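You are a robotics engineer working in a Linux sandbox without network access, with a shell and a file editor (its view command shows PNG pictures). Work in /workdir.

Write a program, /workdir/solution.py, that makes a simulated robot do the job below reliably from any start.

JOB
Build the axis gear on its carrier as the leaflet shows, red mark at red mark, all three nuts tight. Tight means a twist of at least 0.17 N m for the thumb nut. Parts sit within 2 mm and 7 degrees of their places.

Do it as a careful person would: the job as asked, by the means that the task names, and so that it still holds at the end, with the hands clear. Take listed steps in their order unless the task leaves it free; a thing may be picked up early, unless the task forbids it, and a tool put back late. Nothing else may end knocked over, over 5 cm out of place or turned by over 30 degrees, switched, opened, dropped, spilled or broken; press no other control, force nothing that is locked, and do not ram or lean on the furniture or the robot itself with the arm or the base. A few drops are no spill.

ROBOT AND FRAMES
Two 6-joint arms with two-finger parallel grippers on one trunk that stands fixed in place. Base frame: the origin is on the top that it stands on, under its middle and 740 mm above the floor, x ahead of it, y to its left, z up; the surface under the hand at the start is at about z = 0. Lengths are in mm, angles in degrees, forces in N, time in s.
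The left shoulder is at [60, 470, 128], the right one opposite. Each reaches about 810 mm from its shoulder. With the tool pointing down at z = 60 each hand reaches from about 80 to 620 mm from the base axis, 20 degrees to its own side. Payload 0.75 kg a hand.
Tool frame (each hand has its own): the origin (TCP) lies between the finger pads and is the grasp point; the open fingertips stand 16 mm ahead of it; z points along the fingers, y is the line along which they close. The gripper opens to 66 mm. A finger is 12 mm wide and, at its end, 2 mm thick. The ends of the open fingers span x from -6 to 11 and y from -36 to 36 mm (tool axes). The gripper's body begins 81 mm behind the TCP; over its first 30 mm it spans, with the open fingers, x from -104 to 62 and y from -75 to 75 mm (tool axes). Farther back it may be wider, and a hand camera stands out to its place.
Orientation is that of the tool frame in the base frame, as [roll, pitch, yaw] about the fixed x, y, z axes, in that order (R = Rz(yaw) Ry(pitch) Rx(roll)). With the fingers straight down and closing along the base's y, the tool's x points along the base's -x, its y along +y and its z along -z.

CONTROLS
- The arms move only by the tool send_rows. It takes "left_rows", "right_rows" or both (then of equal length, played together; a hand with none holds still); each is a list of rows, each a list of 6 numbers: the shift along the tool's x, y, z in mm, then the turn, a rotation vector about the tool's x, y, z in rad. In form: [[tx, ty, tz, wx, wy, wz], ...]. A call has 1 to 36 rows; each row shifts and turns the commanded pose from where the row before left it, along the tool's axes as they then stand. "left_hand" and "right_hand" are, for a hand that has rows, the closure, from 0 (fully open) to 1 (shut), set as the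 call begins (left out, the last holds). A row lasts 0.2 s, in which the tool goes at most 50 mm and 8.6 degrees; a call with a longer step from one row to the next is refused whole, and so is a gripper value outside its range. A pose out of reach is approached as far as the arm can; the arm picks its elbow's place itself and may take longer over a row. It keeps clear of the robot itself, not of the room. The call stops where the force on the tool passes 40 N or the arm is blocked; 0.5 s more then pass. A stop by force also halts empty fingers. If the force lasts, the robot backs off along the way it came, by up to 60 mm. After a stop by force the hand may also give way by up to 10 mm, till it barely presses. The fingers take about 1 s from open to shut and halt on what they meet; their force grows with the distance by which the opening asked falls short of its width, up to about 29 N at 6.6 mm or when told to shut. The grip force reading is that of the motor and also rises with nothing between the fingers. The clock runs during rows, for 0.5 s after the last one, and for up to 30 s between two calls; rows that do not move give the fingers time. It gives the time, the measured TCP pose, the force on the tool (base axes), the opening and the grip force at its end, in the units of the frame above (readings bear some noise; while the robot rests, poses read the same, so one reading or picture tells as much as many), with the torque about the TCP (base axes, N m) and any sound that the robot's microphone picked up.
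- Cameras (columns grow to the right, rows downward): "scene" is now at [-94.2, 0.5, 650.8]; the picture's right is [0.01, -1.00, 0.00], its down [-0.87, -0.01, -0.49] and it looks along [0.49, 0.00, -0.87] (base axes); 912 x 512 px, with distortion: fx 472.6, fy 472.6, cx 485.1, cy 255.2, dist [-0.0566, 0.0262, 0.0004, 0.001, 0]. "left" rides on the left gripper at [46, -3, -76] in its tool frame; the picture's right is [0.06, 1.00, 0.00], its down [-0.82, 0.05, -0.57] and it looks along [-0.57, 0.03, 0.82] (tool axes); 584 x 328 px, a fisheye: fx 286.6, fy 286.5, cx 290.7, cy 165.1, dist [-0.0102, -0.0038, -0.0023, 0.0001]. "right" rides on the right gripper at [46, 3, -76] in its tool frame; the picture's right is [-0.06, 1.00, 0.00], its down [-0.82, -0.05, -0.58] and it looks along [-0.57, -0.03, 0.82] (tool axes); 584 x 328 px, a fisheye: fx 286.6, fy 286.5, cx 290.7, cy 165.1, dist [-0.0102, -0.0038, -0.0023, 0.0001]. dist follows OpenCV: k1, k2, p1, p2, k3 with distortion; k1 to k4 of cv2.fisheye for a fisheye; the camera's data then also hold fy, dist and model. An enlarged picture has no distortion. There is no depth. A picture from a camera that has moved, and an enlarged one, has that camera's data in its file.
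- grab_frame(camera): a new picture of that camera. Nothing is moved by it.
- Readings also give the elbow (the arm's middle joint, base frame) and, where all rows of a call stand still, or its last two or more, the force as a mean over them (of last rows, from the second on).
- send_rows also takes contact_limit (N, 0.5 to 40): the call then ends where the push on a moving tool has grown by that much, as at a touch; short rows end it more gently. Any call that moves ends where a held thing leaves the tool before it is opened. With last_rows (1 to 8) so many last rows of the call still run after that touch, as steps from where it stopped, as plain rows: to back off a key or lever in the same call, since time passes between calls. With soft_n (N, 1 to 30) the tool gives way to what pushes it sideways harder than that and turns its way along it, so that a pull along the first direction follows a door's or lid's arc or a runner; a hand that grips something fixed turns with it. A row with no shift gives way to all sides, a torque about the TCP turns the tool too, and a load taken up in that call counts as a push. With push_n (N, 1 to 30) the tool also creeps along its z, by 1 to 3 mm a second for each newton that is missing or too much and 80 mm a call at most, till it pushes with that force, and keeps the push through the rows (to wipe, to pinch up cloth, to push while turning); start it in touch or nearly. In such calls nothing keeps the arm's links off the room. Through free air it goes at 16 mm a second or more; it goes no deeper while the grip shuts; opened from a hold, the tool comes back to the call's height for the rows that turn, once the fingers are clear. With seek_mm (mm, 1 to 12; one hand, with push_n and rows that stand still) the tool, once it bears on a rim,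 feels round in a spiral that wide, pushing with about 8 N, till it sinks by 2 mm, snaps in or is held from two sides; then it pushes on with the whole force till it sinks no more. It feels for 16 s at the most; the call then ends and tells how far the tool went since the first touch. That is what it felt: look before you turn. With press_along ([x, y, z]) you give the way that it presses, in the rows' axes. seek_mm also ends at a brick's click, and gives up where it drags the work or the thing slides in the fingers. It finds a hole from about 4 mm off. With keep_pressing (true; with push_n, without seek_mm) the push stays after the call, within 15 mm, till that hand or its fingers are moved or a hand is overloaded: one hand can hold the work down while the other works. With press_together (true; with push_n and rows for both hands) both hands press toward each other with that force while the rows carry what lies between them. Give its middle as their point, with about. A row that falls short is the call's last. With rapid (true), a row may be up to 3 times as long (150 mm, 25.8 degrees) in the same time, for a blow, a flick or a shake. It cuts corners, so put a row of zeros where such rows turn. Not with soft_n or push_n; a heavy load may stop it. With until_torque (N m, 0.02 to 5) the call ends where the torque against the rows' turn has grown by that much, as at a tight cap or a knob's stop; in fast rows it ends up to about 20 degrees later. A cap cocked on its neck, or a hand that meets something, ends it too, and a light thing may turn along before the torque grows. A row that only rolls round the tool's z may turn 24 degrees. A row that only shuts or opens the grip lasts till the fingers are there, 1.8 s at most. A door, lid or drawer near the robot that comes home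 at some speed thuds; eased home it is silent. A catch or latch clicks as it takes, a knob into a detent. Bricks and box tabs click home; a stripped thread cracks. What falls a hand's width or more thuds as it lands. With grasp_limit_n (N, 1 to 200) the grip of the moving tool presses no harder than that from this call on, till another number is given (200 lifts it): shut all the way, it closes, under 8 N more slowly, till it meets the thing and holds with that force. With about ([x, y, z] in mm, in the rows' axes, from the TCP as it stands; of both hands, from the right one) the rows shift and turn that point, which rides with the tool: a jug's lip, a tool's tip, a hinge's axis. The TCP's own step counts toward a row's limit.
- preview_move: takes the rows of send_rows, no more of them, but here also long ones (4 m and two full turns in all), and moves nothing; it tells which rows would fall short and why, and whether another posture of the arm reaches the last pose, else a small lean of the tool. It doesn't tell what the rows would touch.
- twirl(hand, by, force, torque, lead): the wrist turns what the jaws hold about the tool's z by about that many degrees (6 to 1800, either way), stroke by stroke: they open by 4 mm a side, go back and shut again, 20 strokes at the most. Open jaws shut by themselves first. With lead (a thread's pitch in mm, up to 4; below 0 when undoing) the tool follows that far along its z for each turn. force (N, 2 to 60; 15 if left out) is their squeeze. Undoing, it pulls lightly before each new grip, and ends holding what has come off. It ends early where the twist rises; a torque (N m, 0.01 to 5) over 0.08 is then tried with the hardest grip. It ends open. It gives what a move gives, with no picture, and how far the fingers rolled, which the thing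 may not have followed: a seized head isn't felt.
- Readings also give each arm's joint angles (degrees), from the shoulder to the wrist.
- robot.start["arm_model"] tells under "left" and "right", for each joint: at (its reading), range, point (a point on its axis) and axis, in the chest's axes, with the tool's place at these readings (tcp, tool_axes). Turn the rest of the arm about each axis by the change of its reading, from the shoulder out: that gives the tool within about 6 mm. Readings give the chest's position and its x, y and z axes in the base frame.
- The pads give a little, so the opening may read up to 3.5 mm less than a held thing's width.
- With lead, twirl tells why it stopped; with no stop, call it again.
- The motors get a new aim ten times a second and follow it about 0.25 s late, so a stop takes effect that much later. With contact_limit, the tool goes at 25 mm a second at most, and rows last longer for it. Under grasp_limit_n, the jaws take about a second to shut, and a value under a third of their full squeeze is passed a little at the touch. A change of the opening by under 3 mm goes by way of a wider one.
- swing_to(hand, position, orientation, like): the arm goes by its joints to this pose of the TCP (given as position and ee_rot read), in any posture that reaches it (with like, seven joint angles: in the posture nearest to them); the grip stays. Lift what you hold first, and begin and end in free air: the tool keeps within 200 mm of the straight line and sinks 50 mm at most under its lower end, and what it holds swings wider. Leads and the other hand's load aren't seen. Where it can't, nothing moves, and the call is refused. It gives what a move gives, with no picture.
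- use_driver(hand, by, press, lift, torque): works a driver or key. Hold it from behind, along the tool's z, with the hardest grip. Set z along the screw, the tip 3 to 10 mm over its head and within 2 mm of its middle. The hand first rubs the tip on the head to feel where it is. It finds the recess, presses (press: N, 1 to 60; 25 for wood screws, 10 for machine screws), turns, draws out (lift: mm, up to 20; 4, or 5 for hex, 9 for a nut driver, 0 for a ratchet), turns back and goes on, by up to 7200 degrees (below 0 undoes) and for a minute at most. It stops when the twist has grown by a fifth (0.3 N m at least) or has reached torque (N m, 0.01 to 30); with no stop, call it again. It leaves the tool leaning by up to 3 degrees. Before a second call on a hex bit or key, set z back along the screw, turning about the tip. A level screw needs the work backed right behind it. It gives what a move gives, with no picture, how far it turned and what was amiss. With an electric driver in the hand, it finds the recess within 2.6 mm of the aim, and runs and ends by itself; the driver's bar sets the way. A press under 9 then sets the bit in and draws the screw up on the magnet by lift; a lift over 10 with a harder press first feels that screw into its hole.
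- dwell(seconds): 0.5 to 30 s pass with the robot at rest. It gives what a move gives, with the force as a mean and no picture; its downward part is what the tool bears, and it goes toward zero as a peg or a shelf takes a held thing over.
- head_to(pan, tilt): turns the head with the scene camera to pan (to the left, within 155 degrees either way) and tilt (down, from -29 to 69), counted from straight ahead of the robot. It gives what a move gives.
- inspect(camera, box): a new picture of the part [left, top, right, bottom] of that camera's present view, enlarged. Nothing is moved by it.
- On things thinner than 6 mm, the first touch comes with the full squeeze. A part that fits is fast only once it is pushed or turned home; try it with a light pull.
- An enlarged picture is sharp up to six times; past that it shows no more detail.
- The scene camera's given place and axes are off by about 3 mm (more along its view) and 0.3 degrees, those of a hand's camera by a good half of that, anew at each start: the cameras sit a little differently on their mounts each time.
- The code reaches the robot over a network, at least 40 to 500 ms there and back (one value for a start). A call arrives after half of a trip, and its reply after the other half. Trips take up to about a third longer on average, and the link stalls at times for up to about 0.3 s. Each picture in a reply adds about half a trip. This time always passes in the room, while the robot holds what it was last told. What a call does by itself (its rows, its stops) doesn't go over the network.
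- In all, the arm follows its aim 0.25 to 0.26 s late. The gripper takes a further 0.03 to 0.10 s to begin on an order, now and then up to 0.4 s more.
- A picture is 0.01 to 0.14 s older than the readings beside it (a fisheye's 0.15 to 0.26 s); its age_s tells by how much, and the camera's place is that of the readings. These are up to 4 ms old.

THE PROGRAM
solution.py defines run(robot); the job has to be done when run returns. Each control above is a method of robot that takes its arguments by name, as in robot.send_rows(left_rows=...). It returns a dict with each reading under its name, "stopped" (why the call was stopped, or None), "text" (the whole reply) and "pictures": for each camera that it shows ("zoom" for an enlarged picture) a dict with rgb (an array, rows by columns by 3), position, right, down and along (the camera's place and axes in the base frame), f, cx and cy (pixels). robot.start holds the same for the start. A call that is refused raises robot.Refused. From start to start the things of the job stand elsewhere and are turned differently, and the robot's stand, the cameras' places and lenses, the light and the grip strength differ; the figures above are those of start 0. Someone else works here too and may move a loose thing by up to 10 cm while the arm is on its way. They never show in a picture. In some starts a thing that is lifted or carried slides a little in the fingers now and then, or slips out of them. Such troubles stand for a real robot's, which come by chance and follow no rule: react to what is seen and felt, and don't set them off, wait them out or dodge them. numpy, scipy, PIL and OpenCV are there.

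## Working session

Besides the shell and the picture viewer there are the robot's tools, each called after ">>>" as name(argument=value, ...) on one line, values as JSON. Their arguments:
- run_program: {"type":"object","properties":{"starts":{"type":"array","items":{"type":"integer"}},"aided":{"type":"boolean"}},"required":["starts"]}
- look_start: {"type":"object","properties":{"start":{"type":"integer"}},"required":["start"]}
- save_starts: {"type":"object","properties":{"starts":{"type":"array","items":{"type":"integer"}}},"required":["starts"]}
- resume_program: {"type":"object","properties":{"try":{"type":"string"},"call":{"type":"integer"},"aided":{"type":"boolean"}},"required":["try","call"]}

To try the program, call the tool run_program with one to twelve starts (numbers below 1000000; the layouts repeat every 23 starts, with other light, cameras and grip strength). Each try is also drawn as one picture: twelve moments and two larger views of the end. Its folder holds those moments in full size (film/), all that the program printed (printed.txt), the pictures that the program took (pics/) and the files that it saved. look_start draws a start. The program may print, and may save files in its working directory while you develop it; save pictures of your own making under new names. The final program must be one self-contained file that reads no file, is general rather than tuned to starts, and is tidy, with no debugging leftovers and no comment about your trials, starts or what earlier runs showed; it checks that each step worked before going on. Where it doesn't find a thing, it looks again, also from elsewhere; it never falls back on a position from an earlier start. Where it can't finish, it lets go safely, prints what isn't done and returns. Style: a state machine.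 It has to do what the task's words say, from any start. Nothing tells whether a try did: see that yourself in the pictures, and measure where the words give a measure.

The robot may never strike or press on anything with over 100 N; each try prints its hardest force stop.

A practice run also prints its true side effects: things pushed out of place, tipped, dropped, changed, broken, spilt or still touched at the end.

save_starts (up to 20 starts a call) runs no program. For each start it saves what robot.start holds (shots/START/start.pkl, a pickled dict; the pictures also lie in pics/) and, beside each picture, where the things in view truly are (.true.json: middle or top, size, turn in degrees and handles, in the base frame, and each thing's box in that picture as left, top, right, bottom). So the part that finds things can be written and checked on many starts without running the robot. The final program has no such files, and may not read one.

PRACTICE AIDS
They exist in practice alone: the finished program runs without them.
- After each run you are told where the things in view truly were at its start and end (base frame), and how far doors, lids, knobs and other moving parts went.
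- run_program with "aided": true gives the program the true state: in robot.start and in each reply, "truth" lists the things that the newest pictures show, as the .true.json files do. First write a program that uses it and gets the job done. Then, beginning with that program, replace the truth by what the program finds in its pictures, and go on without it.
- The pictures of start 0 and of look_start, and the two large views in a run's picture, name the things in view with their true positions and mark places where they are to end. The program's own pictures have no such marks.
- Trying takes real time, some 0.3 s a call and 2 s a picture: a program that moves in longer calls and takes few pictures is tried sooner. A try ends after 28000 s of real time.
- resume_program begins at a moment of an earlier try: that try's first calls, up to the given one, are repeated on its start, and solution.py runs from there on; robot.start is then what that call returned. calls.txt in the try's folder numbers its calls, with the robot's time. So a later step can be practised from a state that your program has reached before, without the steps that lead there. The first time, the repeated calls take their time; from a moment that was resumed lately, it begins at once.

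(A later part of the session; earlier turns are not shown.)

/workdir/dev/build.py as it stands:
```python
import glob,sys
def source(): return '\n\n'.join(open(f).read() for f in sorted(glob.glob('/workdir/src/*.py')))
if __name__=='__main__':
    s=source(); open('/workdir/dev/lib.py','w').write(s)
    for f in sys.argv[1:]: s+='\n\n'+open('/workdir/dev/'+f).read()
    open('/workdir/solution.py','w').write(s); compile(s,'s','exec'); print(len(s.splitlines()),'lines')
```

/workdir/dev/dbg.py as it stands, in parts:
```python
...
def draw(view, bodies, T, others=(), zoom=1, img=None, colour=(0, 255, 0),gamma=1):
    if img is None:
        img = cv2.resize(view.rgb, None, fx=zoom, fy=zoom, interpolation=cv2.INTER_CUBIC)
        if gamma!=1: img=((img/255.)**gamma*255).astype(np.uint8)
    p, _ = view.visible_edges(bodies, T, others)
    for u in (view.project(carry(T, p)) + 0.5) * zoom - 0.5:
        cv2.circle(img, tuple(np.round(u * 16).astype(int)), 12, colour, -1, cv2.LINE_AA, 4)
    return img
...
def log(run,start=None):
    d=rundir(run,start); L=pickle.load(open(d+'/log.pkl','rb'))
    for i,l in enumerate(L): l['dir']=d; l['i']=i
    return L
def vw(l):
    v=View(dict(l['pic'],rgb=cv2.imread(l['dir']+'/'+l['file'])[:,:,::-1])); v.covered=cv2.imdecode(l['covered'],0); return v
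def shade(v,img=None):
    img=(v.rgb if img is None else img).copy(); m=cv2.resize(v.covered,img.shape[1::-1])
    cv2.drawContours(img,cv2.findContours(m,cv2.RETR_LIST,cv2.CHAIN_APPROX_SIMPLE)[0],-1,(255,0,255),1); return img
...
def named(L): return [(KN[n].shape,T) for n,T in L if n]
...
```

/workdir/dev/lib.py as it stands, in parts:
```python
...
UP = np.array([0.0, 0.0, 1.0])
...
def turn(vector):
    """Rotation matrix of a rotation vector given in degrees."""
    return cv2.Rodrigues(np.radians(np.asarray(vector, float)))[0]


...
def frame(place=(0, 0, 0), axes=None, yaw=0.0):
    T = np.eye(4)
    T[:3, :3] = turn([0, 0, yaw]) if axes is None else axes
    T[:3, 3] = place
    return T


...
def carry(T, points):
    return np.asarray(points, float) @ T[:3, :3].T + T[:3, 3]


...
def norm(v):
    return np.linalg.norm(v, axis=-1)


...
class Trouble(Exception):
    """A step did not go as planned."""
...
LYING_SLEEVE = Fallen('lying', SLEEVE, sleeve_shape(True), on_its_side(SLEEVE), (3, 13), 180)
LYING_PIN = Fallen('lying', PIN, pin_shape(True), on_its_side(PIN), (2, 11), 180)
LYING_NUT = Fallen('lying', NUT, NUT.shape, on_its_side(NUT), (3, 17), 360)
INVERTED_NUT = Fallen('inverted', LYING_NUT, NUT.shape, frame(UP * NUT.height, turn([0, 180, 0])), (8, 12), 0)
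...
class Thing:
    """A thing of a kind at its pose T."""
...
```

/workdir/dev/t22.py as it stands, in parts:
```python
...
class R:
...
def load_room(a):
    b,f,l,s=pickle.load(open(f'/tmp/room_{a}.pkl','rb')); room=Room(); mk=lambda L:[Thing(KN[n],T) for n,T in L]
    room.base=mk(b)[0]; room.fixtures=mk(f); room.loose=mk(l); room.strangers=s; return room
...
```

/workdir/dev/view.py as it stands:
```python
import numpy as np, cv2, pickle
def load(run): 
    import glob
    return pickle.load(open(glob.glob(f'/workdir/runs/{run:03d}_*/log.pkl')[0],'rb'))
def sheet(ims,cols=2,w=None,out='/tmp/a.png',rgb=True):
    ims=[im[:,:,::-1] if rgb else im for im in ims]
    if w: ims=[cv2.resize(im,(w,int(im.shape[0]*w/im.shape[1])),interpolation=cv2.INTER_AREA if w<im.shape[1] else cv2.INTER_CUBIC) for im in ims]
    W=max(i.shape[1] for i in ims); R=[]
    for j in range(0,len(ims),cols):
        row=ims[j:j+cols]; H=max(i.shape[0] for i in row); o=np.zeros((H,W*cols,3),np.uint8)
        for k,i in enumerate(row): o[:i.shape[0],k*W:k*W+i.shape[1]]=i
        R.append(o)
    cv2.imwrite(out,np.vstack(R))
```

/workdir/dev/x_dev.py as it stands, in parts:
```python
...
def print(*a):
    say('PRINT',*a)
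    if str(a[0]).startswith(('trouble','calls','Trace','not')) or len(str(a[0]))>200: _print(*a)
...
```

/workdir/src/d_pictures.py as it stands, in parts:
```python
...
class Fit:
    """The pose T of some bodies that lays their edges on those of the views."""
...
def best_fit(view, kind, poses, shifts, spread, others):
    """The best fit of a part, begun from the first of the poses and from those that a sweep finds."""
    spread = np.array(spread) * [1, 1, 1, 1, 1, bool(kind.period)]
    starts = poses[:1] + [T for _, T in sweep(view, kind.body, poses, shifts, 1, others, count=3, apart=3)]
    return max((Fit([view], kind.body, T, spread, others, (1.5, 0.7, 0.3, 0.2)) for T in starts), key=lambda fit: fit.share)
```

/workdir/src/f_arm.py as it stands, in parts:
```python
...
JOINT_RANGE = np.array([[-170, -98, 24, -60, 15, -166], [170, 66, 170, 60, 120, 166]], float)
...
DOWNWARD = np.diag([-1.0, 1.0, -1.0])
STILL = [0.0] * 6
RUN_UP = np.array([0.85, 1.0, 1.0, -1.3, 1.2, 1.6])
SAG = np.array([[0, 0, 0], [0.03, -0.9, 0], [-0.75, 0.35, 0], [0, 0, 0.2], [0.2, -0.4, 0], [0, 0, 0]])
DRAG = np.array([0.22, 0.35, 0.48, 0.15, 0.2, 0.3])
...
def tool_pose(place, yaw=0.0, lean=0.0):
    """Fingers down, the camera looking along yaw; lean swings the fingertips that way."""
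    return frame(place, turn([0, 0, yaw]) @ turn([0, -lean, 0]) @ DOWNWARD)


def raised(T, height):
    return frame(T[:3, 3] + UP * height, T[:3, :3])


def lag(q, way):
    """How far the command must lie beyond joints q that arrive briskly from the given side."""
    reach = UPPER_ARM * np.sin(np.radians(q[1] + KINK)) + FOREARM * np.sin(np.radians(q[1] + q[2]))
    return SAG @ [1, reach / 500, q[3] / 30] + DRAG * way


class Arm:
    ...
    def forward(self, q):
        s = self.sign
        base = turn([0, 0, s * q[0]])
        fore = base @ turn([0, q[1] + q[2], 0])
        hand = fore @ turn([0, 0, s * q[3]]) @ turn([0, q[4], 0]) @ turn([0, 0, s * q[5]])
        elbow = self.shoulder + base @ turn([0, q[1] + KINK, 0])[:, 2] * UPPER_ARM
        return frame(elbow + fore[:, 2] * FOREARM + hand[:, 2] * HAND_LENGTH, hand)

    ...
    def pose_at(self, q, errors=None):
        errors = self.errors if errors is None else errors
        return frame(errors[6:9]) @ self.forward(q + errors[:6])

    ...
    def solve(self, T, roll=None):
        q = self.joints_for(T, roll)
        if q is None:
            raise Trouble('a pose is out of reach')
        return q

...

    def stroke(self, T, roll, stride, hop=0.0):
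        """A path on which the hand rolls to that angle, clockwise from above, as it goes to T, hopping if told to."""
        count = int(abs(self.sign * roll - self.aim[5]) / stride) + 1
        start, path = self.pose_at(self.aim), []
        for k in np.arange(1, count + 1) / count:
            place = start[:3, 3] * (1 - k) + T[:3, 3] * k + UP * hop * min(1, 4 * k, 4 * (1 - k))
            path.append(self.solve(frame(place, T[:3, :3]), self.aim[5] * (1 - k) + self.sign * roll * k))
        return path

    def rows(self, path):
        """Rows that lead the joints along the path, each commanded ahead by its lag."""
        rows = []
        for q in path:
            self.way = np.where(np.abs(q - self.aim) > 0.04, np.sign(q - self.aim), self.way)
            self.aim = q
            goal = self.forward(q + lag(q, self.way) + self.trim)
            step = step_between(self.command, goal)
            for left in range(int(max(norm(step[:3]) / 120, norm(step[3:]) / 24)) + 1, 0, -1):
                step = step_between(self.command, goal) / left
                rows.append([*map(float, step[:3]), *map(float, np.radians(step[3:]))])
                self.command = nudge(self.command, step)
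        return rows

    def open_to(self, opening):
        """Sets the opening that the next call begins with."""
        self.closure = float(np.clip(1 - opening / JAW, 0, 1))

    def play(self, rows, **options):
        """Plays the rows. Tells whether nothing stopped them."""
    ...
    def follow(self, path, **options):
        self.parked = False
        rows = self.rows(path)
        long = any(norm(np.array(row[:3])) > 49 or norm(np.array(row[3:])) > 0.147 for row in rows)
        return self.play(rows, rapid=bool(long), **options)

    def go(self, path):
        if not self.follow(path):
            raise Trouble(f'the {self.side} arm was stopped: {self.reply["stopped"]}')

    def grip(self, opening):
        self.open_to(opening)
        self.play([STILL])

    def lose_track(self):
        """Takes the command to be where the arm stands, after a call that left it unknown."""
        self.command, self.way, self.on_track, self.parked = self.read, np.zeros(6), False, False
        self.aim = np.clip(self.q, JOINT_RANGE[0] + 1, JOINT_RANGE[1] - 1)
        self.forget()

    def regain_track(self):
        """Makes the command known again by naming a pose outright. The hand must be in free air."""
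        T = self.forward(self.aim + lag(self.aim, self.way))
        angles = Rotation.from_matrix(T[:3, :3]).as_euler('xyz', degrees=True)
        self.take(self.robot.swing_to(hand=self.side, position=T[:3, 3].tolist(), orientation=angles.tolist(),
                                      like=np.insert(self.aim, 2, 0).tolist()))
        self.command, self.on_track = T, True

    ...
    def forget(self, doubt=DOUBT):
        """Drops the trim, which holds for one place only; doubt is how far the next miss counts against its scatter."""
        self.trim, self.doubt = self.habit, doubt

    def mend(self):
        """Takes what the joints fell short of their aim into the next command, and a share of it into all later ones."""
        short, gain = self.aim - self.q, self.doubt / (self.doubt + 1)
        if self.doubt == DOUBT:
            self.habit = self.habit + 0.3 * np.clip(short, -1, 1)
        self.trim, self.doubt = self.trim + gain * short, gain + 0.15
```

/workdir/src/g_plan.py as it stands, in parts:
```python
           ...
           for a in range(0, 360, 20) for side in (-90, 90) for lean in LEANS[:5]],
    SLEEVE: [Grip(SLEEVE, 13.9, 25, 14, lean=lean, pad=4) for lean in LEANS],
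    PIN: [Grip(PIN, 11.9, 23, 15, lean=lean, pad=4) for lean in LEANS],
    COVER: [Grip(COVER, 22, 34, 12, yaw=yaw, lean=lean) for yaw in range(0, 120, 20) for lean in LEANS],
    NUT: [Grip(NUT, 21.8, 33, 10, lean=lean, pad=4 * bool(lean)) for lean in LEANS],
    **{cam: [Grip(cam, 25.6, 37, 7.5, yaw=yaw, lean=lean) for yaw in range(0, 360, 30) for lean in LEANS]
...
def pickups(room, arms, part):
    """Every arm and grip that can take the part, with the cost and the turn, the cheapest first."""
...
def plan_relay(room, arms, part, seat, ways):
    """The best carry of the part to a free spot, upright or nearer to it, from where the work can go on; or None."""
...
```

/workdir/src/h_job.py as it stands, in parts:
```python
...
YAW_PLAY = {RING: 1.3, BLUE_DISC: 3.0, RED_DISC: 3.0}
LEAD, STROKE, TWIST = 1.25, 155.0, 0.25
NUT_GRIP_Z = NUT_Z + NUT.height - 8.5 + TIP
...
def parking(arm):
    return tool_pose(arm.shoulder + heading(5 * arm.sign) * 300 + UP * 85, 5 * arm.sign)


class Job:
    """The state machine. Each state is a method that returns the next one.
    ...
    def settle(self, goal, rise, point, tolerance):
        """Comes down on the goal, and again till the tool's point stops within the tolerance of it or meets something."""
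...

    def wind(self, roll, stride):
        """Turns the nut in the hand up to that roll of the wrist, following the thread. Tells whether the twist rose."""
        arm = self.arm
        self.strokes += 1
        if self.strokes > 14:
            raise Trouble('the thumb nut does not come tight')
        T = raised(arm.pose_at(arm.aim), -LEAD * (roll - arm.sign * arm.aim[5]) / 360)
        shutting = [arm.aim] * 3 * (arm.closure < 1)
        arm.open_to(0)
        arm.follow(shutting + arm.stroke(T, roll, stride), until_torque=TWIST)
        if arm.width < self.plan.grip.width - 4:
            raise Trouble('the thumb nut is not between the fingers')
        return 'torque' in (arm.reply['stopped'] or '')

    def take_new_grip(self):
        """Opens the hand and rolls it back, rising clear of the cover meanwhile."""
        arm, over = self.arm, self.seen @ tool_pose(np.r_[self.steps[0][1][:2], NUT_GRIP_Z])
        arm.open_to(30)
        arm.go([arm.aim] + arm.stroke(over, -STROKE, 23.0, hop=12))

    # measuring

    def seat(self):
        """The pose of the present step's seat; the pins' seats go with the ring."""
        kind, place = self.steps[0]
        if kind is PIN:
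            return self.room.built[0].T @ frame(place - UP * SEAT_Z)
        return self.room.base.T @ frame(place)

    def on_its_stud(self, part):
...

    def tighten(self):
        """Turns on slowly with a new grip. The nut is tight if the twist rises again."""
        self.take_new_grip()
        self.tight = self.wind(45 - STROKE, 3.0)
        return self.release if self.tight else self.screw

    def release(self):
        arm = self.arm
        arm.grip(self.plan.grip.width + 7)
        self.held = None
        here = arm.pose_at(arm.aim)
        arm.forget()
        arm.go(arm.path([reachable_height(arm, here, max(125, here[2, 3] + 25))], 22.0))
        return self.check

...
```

```bash
cd /workdir/runs; grep -B8 -A8 "not where" 016_start4/trace.txt | cut -c1-420; grep FOUND 016_start4/trace.txt | head -1 | cut -c1-900; for s in 0 2 4 5; do echo start $s; awk '/== screw/{f=1} f' 016_start$s/trace.txt | awk '/torque grew/{print; getline; print; exit} /turn pos|back pos/{print}' | cut -c1-130 | awk '{printf "%s %s %s %s %s %s %s %s %s %s %s %s %s\n",$1,$3,$9,$10,$11,$12,$13,$14,$15,$16,$17,$18,$19}' | sed -n '1p;$p' ; done; grep -n "inverted thumb nut share" -B1 016_start5/trace.txt | cut -c1-200; awk '/dropped/{f=1} f' 016_start2/trace.txt | grep -v "  fit" | head -40 | cut -c1-200
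```

```text
[122 189] == set_down thumb nut
[125 196]   look 39
[125 196]     best thumb nut share 0.76 n 115 [ 0.58  0.2  -0.15 -0.03 -0.01  0.  ] rivals 0.57@2 0.27@14
[127 200]   grip 33 -> 32.7 0.1
[128 201] == choose thumb nut
[128 201] == approach thumb nut left lean 0 cost 1.3  thumb nut [120.    19.41   0.  ]
[132 209]   look 40
[132 209]     best thumb nut share 0.04 n 170 [ 5.72  2.27  0.06  0.    0.   -0.  ] rivals 0.02@7 0.02@6 0.03@3
[132 209] PRINT trouble: the thumb nut is not where it was
[132 209] == recover thumb nut
[133 210]   grip 33 -> 32.9 0.1
[133 210] == survey thumb nut
[148 215]     fit ring share 0.20 n 1490 [-0.77 -0.69  0.12 -0.01 -0.04  0.65]
[148 215]     fit ring share 0.75 n 1456 [ 0.34  0.14  0.03  0.07 -0.05 -0.57]
[148 215]     fit gold cam share 0.80 n 399 [ 0.37  0.16  0.02  0.01 -0.   -0.65]
[148 215]     fit blue disc share 0.81 n 853 [ 0.16  0.13 -0.13 -0.02  0.01 -0.09]
[148 215]     fit black cam share 0.26 n 796 [-0.73 -0.25  0.    0.    0.   -8.18]
[19 6]   FOUND blue disc 228 420 0 s0.95 | red disc 376 435 0 s0.93 | gold cam 96 -51 0 s0.89 | ring 87 274 0 s0.88 | cover 403 -191 0 s0.85 | black cam 276 212 0 s0.85 | thumb nut 134 -248 0 s0.81 | sleeve 304 -323 0 s0.80 | thumb nut 287 -368 0 s0.78 | sleeve 87 129 0 s0.78 | thumb nut 250 -310 0 s0.77 | pin 100 -206 0 s0.76 | sleeve 382 132 0 s0.76 | pin 374 -282 0 s0.76 | pin 326 -92 0 s0.74 | pin 213 267 0 s0.73 | pin 194 190 0 s0.72 | pin 440 24 0 s0.70 | pin 84 66 0 s0.64 || rest 
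start 0
[141 turn [0.92 4.59 2.95] q6 154.5/155.0 w 20.5 Fz 1.7 Tz 0.1
[155 turn [-3.99 0.97 -0.61] q6 61.7/155.0 w 20.4 Fz 3.9 Tz -0.26
start 2
[180 turn [ 2.27 -2.77 2.11] q6 -154.4/-155.0 w 20.7 Fz 1.3 Tz
[194 turn [ 2.38 1.7 -1.76] q6 -72.0/-155.0 w 20.6 Fz 1.5 Tz
start 4
[162 turn [-0.77 0.32 3.08] q6 -154.4/-155.0 w 20.5 Fz 9.1 Tz 0.09
[190 turn [ 1.12 2.83 -0.74] q6 -37.4/-155.0 w 20.8 Fz -0.5 Tz
start 5
[196 turn [ 2.09 -2.54 1.46] q6 -154.4/-155.0 w 20.4 Fz 2.9 Tz
[210 turn [ 5.76 6.18 -5.06] q6 -74.3/-155.0 w 17.6 Fz 5.0 Tz
64-[19 7]     fit lying thumb nut share 0.26 n 240 [-0.34  0.02 -0.    0.    0.01 -0.82]
65:[19 7]     fit inverted thumb nut share 0.28 n 442 [ 0.56 -0.09  0.   -0.   -0.   -0.  ]
66:[19 7]     fit inverted thumb nut share 0.43 n 444 [-0.83  0.28  0.01 -0.01 -0.   -0.  ]
67:[19 7]     fit inverted thumb nut share 0.31 n 355 [-0.04 -0.5  -0.    0.    0.    0.  ]
68:[19 7]     fit inverted thumb nut share 0.37 n 884 [-0.35 -0.14  0.06 -0.01 -0.    0.  ]
--
275-[158 220]     fit lying thumb nut share 0.45 n 884 [ 0.22 -0.2  -0.   -0.    0.02  1.79]
276:[158 220]     fit inverted thumb nut share 0.27 n 442 [ 0.58 -0.1   0.   -0.   -0.   -0.  ]
277:[158 220]     fit inverted thumb nut share 0.73 n 884 [-0.15  0.33 -0.   -0.03  0.   -0.  ]
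278:[158 220]     fit inverted thumb nut share 0.28 n 293 [ 0.66  1.16  0.01 -0.    0.   -0.  ]
279:[158 220]     fit inverted thumb nut share 0.30 n 355 [-0.05 -0.49 -0.    0.    0.    0.  ]
280:[158 220]     fit inverted thumb nut share 0.37 n 884 [-0.36 -0.15  0.06 -0.01 -0.    0.  ]
--
285-[161 252]   look 55
286:[161 252]     best inverted thumb nut share 0.54 n 229 [ 0.91  0.35 -1.08 -0.1  -0.09  0.  ] rivals 
--
291-[166 261]   look 56
292:[166 261]     best inverted thumb nut share 0.48 n 126 [ -9.32  -0.17 -10.69   0.12  10.47  -0.04] rivals 0.43@14 0.40@5 0.40@10
[55 88] dropped sleeve
[55 88] PRINT trouble: injected drop
[55 88] == recover sleeve
[56 90]   grip 25 -> 25.3 0.0
[56 90] == survey sleeve
[71 93]   FOUND blue disc 299 321 0 s0.95 | red disc 487 386 0 s0.91 | ring 82 232 0 s0.89 | gold cam 106 56 0 s0.88 | black cam 428 80 0 s0.86 | cover 407 -103 0 s0.84 | sleeve 335 -57 0 s0.82 | thum
[71 93] == calibrate sleeve
[71 93] == choose sleeve
[71 93] == approach sleeve left lean -10 cost 3.5  sleeve [335.1 -57.2   0. ]
[74 126]   look 36
[74 126]     best sleeve share 0.59 n 279 [ 0.22 -0.72  0.13 -0.03  0.01  0.  ] rivals 
[74 126] == grasp sleeve
[75 129]   miss [ 0.44 -0.41  0.17] dq [-0.03  0.03 -0.07  0.04 -0.08  0.02] F [1. 0. 3.]
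[76 130]   grip 0 -> 12.8 32.3
[76 130] == bring sleeve
[79 135]   look 37
[79 135]     best sleeve share 0.74 n 158 [-2.14 -1.01  1.55  0.45  0.45  0.  ] rivals 0.29@16 0.58@12 0.51@12
[79 135] == insert sleeve
[80 138]   miss [ 0.25 -0.34  0.67] dq [ 0.03  0.1  -0.3  -0.06  0.22 -0.22] F [-0.2 -0.5  1.7]
[82 140]   look 38
[82 140]     best sleeve share 0.68 n 158 [-0.18  0.25  0.01  0.06 -0.02 -0.  ] rivals 0.35@14 0.47@9 0.47@9
[83 143]   miss [-0.47  1.11 -3.07] dq [ 0.03 -0.07  0.72 -0.1  -0.55  0.29] F [ 1.3 -2.4  1. ]
[84 146]   miss [-0.44 -0.39  0.06] dq [ 0.17 -0.06  0.07 -0.2  -0.11  0.09] F [ 1.  -1.4  1.9]
[84 146] == release sleeve
[85 147]   grip 20.9 -> 20.5 0.1
[86 148] == check sleeve
[88 150]   look 39
[88 150]     best sleeve share 0.67 n 236 [-0.12  0.16  0.64  0.03 -0.03 -0.  ] rivals 0.65@1 0.37@6
[88 150]   SEAT sleeve [-0.12  0.16  0.64  0.03 -0.03 -0.  ]
[88 150] == choose sleeve
[88 150] == approach sleeve left lean -33 cost 14.8 relay [213.75 213.53   0.  ] lying sleeve [364.38  -6.03   0.  ]
[91 155]   look 40
[91 155]     best lying sleeve share 0.60 n 329 [-1.05 -1.27 -0.01  0.   -0.06 -0.2 ] rivals 
[91 155] == grasp sleeve
[92 158]   miss [ 0.05 -0.35 -0.14] dq [ 0.   -0.07  0.15 -0.01 -0.24  0.08] F [-0.3 -1.   2.5]
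[93 159]   grip 0 -> 12.6 31.6
[93 159] == set_down sleeve
[96 165]   look 41
[96 165]     best lying sleeve share 0.42 n 221 [ 2.8  -0.21 12.39  0.04 -1.68 -0.28] rivals 0.39@13 0.39@13 0.40@15
[98 169]   grip 26.9 -> 27.6 0.1
```

```bash
cd /workdir/dev; python - <<'E'
from dbg import *
ims=[]
for st,ids in ((4,(39,40)),(5,(55,56)),(2,(40,41))):
    L=log(16,st)
    for i in ids:
        v=vw(L[i]); img=shade(v); img=((img/255.)**.7*255).astype(np.uint8)
        for f,c in zip(L[i]['fits'][-1:],[(0,255,0)]): img=draw(v,named(f['bodies']),f['T'],named(f['others']),img=img,colour=c); img=draw(v,named(f['bodies']),f['start'],named(f['others']),img=img,colour=(255,0,0))
        cv2.putText(img,'%d/%d %s'%(st,i,L[i]['tag']),(5,20),0,.7,(255,255,255),2); ims.append(img)
sheet(ims,3,560)
E
grep FOUND ../runs/016_start4/trace.txt | tail -1 | cut -c1-700; awk '/^\[98 169\]/{f=1} f' ../runs/016_start2/trace.txt | grep -v "  fit" | head -30 | cut -c1-200; awk '/== screw/{f=1} f' ../runs/016_start4/trace.txt | grep "turn pos\|back pos\|TEXT\|==\|PRINT" | head -40 | cut -c1-150
```

```text
[148 215]   FOUND blue disc 228 420 0 s0.94 | red disc 376 435 0 s0.93 | gold cam 96 -51 0 s0.89 | ring 87 274 0 s0.88 | black cam 276 212 0 s0.84 | thumb nut 145 90 0 s0.79 | thumb nut 287 -368 0 s0.78 | thumb nut 250 -310 0 s0.77 | pin 100 -206 0 s0.77 | pin 374 -282 0 s0.75 | pin 326 -92 0 s0.74 | pin 213 267 0 s0.74 | pin 194 190 0 s0.72 | pin 440 24 0 s0.70 | pin 84 66 0 s0.64 || rest 
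[98 169]   grip 26.9 -> 27.6 0.1
[99 171] == choose sleeve
[99 171] == approach sleeve left lean 0 cost 1.1  sleeve [213.75 213.53   0.  ]
[102 176]   look 42
[102 176]     best sleeve share 0.73 n 280 [-0.92  0.66  0.15  0.04  0.06 -0.  ] rivals 
[102 176] == grasp sleeve
[103 179]   miss [ 0.24  0.86 -0.61] dq [-0.07  0.1   0.02 -0.1   0.08  0.07] F [0.4 0.  1.9]
[104 180]   grip 0 -> 12.9 32.3
[104 180] == bring sleeve
[107 184]   look 43
[107 184]     best sleeve share 0.65 n 159 [ 0.08 -1.25  0.98  0.22  0.19  0.  ] rivals 0.37@16 0.36@12 0.38@5
[107 184] == insert sleeve
[108 188]   miss [-0.6   0.16 -0.86] dq [ 0.12  0.07  0.07 -0.11 -0.    0.11] F [ 0.5 -1.   1.8]
[110 189]   look 44
[110 189]     best sleeve share 0.61 n 158 [-0.25  0.51  0.02  0.05 -0.03 -0.  ] rivals 0.40@7 0.37@11 0.35@6
[111 192]   miss [-0.34  0.39  0.55] dq [ 0.04 -0.42  0.5  -0.04 -0.49  0.16] F [ 0.8 -0.2  3.5]
[112 194]   miss [-0.96 -0.6   0.39] dq [ 0.15 -0.03 -0.03 -0.    0.03  0.17] F [0.6 0.4 2.7]
[112 194] == release sleeve
[113 196]   grip 20.9 -> 20.9 0.1
[114 197] == check sleeve
[116 198]   look 45
[116 198]     best sleeve share 0.66 n 234 [-0.16  0.04  0.46 -0.04  0.14 -0.  ] rivals 0.46@3 0.36@6
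[116 198]   SEAT sleeve [-0.16  0.04  0.46 -0.04  0.14 -0.  ]
[116 198] == choose sleeve
[116 198] == approach sleeve right lean 10 cost 2.6  sleeve [ 362.64 -249.01    0.  ]
[120 205]   look 46
[120 205]     best sleeve share 0.69 n 281 [-0.82 -0.97 -0.09  0.17  0.05 -0.  ] rivals 
[120 205] == grasp sleeve
[121 208]   miss [ 0.69 -0.28 -1.25] dq [-0.19  0.14  0.1   0.19 -0.39 -0.1 ] F [1.4 0.1 2.5]
[122 209]   grip 0 -> 12.9 31.3
[161 265] == screw thumb nut
[162 267]     turn pos [282.36  70.19 111.59] d [-0.77  0.32  3.08] q6 -154.4/-155.0 w 20.5 Fz 9.1 Tz 0.09
[163 271]     back pos [282.8   70.09 105.23] d [ 1.07  1.15 -1.38] q6 154.3/155.0 w 29.7 Fz 2.1 Tz -0.09
[164 275]     turn pos [281.99  70.19 103.99] d [ 0.26  1.25 -1.55] q6 -154.7/-155.0 w 20.4 Fz 5.0 Tz 0.1
[165 279]     back pos [281.76  69.01 106.12] d [ 0.03  0.07 -0.49] q6 154.6/155.0 w 29.5 Fz 1.1 Tz -0.1
[166 283]     turn pos [283.58  69.31 105.13] d [ 1.85  0.38 -0.41] q6 -154.7/-155.0 w 20.9 Fz 4.3 Tz 0.08
[167 287]     back pos [281.48  67.72 105.35] d [-0.25 -1.22 -1.26] q6 154.4/155.0 w 29.7 Fz 1.7 Tz -0.05
[168 292]     turn pos [284.01  69.12 103.81] d [ 2.28  0.18 -1.73] q6 -154.7/-155.0 w 21.0 Fz 4.1 Tz 0.11
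[169 295]     back pos [281.37  68.8  106.73] d [-0.36 -0.14  0.11] q6 154.6/155.0 w 29.7 Fz 2.0 Tz -0.05
[170 300]     turn pos [283.4   69.69 104.72] d [ 1.66  0.76 -0.81] q6 -154.4/-155.0 w 21.2 Fz 2.5 Tz 0.08
[171 304]     back pos [281.48  68.59 106.06] d [-0.25 -0.35 -0.55] q6 154.4/155.0 w 30.0 Fz 3.1 Tz -0.06
[172 308]     turn pos [283.7   69.41 104.51] d [ 1.97  0.48 -1.02] q6 -154.3/-155.0 w 20.5 Fz 2.4 Tz 0.08
[173 312]     back pos [281.07  68.21 105.65] d [-0.66 -0.73 -0.96] q6 154.8/155.0 w 29.7 Fz 3.1 Tz -0.08
[174 316]     turn pos [283.8   69.31 104.03] d [ 2.07  0.38 -1.51] q6 -154.4/-155.0 w 20.5 Fz 3.9 Tz 0.09
[175 320]     back pos [281.08  68.29 106.56] d [-0.65 -0.64 -0.05] q6 155.0/155.0 w 30.4 Fz 1.7 Tz -0.05
[176 326]     turn pos [281.68  70.5  103.6 ] d [-0.05  1.56 -1.94] q6 -154.4/-155.0 w 20.6 Fz 5.0 Tz 0.27
[177 330]     back pos [281.08  68.19 106.36] d [-0.65 -0.75 -0.26] q6 154.8/155.0 w 29.7 Fz 1.0 Tz -0.08
[178 333]   TEXT send_rows stopped in row 10 (left hand): the held thing left the tool; the commanded pose is now the measured one | left joints allow
[178 333]     turn pos [267.58  74.44 106.57] d [-14.15   5.5    1.04] q6 43.9/-155.0 w 0.0 Fz -0.5 Tz -0.1
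[178 333] PRINT trouble: the thumb nut is not between the fingers
[178 333] == recover thumb nut
[178 333] == release thumb nut
[180 336] == check thumb nut
[182 337] PRINT trouble: the thumb nut sits badly
[182 337] == choose thumb nut
[182 337] == approach thumb nut left lean 0 cost 9.4  thumb nut [282.39  69.1   70.51]
[187 342] == grasp thumb nut
[189 346] == screw thumb nut
[190 349]   TEXT send_rows stopped in row 5 (left hand): the torque grew by the amount asked; the commanded pose is now the measured one | left joints
[190 349]     turn pos [282.97  71.29 103.68] d [ 1.12  2.83 -0.74] q6 -37.4/-155.0 w 20.8 Fz -0.5 Tz -0.23
[190 349] == tighten thumb nut
[191 351]     back pos [283.42  64.83 114.49] d [ 1.   -3.76  8.24] q6 155.1/155.0 w 29.8 Fz 0.6 Tz -0.06
[192 354]   TEXT send_rows stopped in row 7 (left hand): the held thing left the tool; the commanded pose is now the measured one | left joints allow 
[192 354]     turn pos [278.14  56.9  114.73] d [ -4.27 -11.68   8.63] q6 147.6/110.0 w 0.0 Fz -0.8 Tz -0.11
[192 354] PRINT trouble: the thumb nut is not between the fingers
[192 354] == recover thumb nut
[192 354] == release thumb nut
[194 356] == check thumb nut
[196 357] PRINT trouble: the thumb nut sits badly
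[196 357] == choose thumb nut
```

View /tmp/a.png

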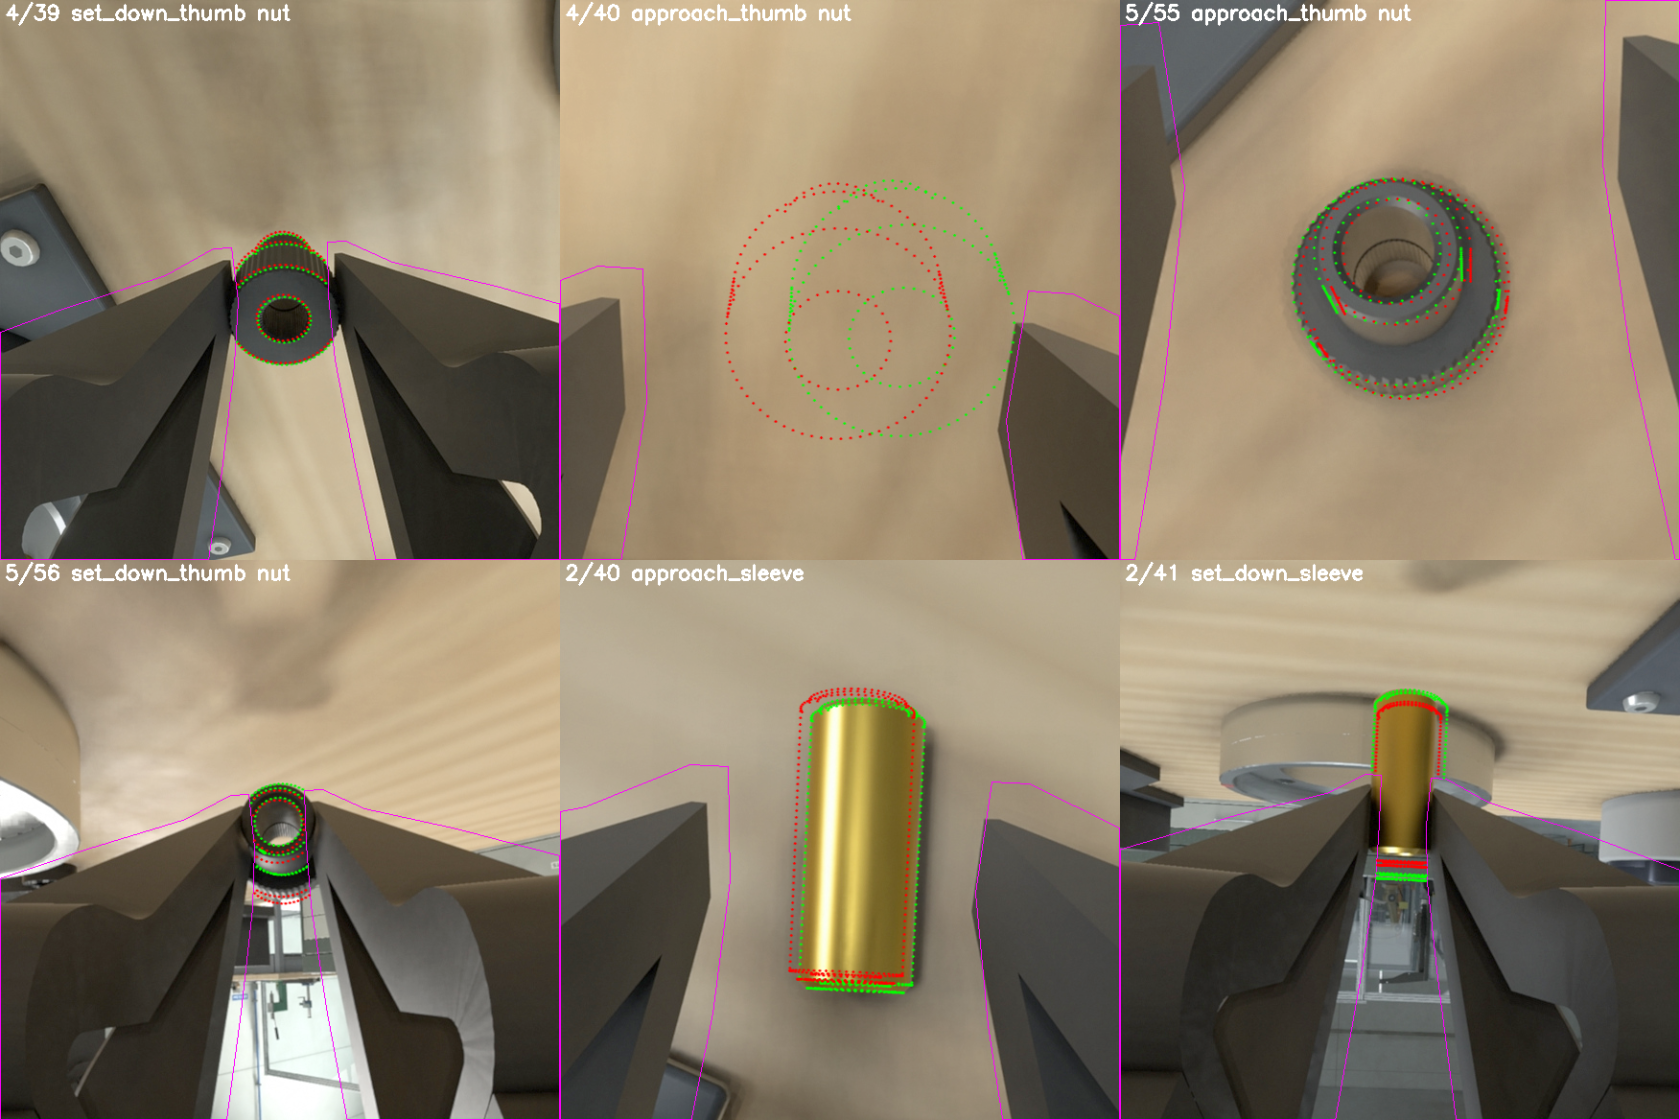

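```bash
cd /workdir/dev
cat > /tmp/e.py <<'E'
p='/workdir/src/h_job.py'; s=open(p).read()
a=s.index("    def wind(self, roll, stride):"); b=s.index("    # measuring")
s=s[:a]+'''    def wind(self, roll, stride):
        """Turns the nut up to that roll of the wrist, following the thread. Tells whether the twist rose."""
        arm = self.arm
        self.strokes += 1
        if self.strokes > 14:
            raise Trouble('the thumb nut does not come tight')
        pivot = carry(arm.pose_at(arm.aim), PIVOT) - UP * LEAD * (roll - arm.sign * arm.aim[5]) / 360
        shutting = [arm.aim] * 3 * (arm.closure < 1)
        arm.open_to(0)
        arm.follow(shutting + arm.stroke(pivot, roll, stride), until_torque=TWIST)
        rose = 'torque' in (arm.reply['stopped'] or '')
        if not rose and arm.width < self.plan.grip.width / 2:
            raise Trouble('the thumb nut is not between the fingers')
        return rose

    def take_new_grip(self):
        """Opens the hand and rolls it back, rising clear of the cover meanwhile."""
        arm, pivot = self.arm, carry(self.seen, np.r_[self.steps[0][1][:2], NUT_GRIP_Z])
        arm.open_to(32)
        if not arm.on_track:
            arm.go([arm.aim] + arm.path([raised(arm.pose_at(arm.aim), 16)], 8.0))
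            arm.regain_track()
        arm.go([arm.aim] + arm.stroke(pivot, -STROKE, 23.0, hop=12))
        miss = norm(arm.miss(PIVOT))
        arm.mend()
        if miss > 2.5:
            self.settle(arm.pose_at(arm.aim), 16, PIVOT, 2.5)

'''+s[b:]
a=s.index("    def tighten(self):"); b=s.index("    def release(self):")
s=s[:a]+'''    def tighten(self):
        """Turns on slowly with a new grip: the nut is tight if the twist rises again. A stop springs back, so more turn follows."""
        self.take_new_grip()
        self.tight = self.wind(0, 6.0)
        if not self.tight:
            self.take_new_grip()
            return self.screw
        self.arm.play([[0, 0, 0, 0, 0, float(np.radians(6))]] * 4, about=PIVOT.tolist())
        self.arm.lose_track()
        return self.release

'''+s[b:]
s=s.replace("LEAD, STROKE, TWIST = 1.25, 155.0, 0.25","LEAD, STROKE, TWIST = 1.25, 155.0, 0.25")
open(p,'w').write(s)
p='/workdir/src/f_arm.py'; s=open(p).read()
a=s.index("    def stroke(self"); b=s.index("    def rows(self")
s=s[:a]+'''    def stroke(self, pivot, roll, stride, hop=0.0):
        """A path on which the upright hand rolls about its pads, clockwise to that angle, as they go to the pivot."""
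        count = int(abs(self.sign * roll - self.aim[5]) / stride) + 1
        start, path = carry(self.pose_at(self.aim), PIVOT), []
        for k in np.arange(1, count + 1) / count:
            place = start * (1 - k) + pivot * k + UP * hop * min(1, 4 * k, 4 * (1 - k))
            centred = self.solve(tool_pose(place), self.aim[5] * (1 - k) + self.sign * roll * k)
            path.append(self.solve(self.pose_at(centred) @ frame(-PIVOT), centred[5]))
        return path

'''+s[b:]
s=s.replace("STILL = [0.0] * 6\n","STILL = [0.0] * 6\nPIVOT = np.array([4.0, 0.0, 0.0])\n")
s=s.replace('''        """Takes the command to be where the arm stands, after a call that left it unknown."""
        self.command, self.way, self.on_track, self.parked = self.read, np.zeros(6), False, False
        self.aim = np.clip(self.q, JOINT_RANGE[0] + 1, JOINT_RANGE[1] - 1)
        self.forget()''','''        """Guesses the command from where the arm stands, after a call that left it unknown."""
        self.way, self.on_track, self.parked = np.zeros(6), False, False
        self.aim = np.clip(self.q, JOINT_RANGE[0] + 1, JOINT_RANGE[1] - 1)
        self.command = self.forward(self.q + lag(self.q, self.way))
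        self.forget()''')
open(p,'w').write(s)
p='/workdir/src/g_plan.py'; s=open(p).read()
s=s.replace("lean=lean, pad=4 * bool(lean))","lean=lean, pad=4)")
open(p,'w').write(s)
p='/workdir/src/d_pictures.py'; s=open(p).read()
s=s.replace('''    """The best fit of a part, begun from the first of the poses and from those that a sweep finds."""''','''    """The best fit of a part, begun from the first of the poses, which is the likeliest, and from those that a sweep finds."""''')
s=s.replace('''    return max((Fit([view], kind.body, T, spread, others, (1.5, 0.7, 0.3, 0.2)) for T in starts), key=lambda fit: fit.share)''','''    fits = [Fit([view], kind.body, T, spread, others, (1.5, 0.7, 0.3, 0.2)) for T in starts]
    return max(fits, key=lambda fit: fit.share - 0.007 * norm(fit.T[:3, 3] - poses[0][:3, 3]))''')
open(p,'w').write(s)
E
python /tmp/e.py; python build.py; cat > t23.py <<'E'
from t22 import *
job=Job(R()); job.room=room=load_room('d5')
for arm in job.arms: arm.wall=620 if arm.side=='right' else 900; arm.aim=arm.solve(parking(arm))
job.steps=job.steps[-3:]; seat=job.seat()
for kind in (LYING_NUT,LYING_PIN,LYING_SLEEVE,INVERTED_NUT):
  res=[]
  for p in ([157,116],[120,155],[400,-150],[150,-250],[420,150],[250,-330],[300,300],[130,0],[450,-50]):
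    row=''
    for yaw in range(0,360,45) if kind.period else [0]:
        if yaw>=kind.period>0: break
        part=Thing(kind,frame([*p,0],yaw=yaw)); keep=room.loose; room.loose=[t for t in keep if norm(t.place-part.place)>70]+[part]
        ways=pickups(room,job.arms,part); plan=plan_relay(room,job.arms,part,seat,ways); room.loose=keep
        row+=' %d:%s'%(len(ways),'%.0f'%plan.cost if plan else '--')
    print(kind.name,p,row,flush=True)
E
time python t23.py
```

```text
1717 lines
lying thumb nut [157, 116]  1:-- 3:17 1:-- 1:-- 2:-- 0:-- 4:11 3:--
lying thumb nut [120, 155]  1:-- 2:21 1:-- 1:-- 5:13 0:-- 1:-- 6:11
lying thumb nut [400, -150]  0:-- 0:-- 2:23 5:21 2:19 0:-- 1:-- 0:--
lying thumb nut [150, -250]  3:17 2:16 3:13 5:17 5:19 0:-- 0:-- 3:19
lying thumb nut [420, 150]  0:-- 0:-- 3:15 0:-- 2:15 2:-- 3:22 0:--
lying thumb nut [250, -330]  0:-- 0:-- 0:-- 0:-- 0:-- 0:-- 3:21 0:--
lying thumb nut [300, 300]  2:11 4:12 2:15 1:-- 1:-- 4:18 3:13 2:11
lying thumb nut [130, 0]  2:-- 5:15 1:-- 0:-- 0:-- 0:-- 1:-- 5:13
lying thumb nut [450, -50]  0:-- 0:-- 3:13 1:-- 3:-- 0:-- 3:23 0:--
lying pin [157, 116]  3:20 3:13 4:11 2:13
lying pin [120, 155]  5:13 1:14 1:22 6:11
lying pin [400, -150]  2:19 0:-- 1:23 5:12
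lying pin [150, -250]  5:16 2:15 3:12 5:16
lying pin [420, 150]  2:13 2:15 3:11 0:--
lying pin [250, -330]  0:-- 0:-- 3:20 0:--
lying pin [300, 300]  2:10 4:11 3:10 2:10
lying pin [130, 0]  2:14 5:14 2:12 5:11
lying pin [450, -50]  2:16 0:-- 4:12 1:12
lying sleeve [157, 116]  3:-- 3:20 4:11 3:--
lying sleeve [120, 155]  5:13 2:26 2:-- 6:11
lying sleeve [400, -150]  2:23 0:-- 1:-- 5:21
lying sleeve [150, -250]  5:20 2:19 3:14 5:19
lying sleeve [420, 150]  2:15 2:-- 4:15 0:--
lying sleeve [250, -330]  0:-- 0:-- 2:24 0:--
lying sleeve [300, 300]  2:11 4:12 4:13 2:10
lying sleeve [130, 0]  4:-- 5:15 2:-- 5:12
lying sleeve [450, -50]  2:-- 0:-- 6:12 1:--
inverted thumb nut [157, 116]  10:35
inverted thumb nut [120, 155]  10:35
inverted thumb nut [400, -150]  8:37
inverted thumb nut [150, -250]  7:37
inverted thumb nut [420, 150]  7:39
inverted thumb nut [250, -330]  5:54
inverted thumb nut [300, 300]  5:34
inverted thumb nut [130, 0]  10:--
inverted thumb nut [450, -50]  9:37
real	1m36.490s
user	1m32.772s
sys	0m0.175s
```

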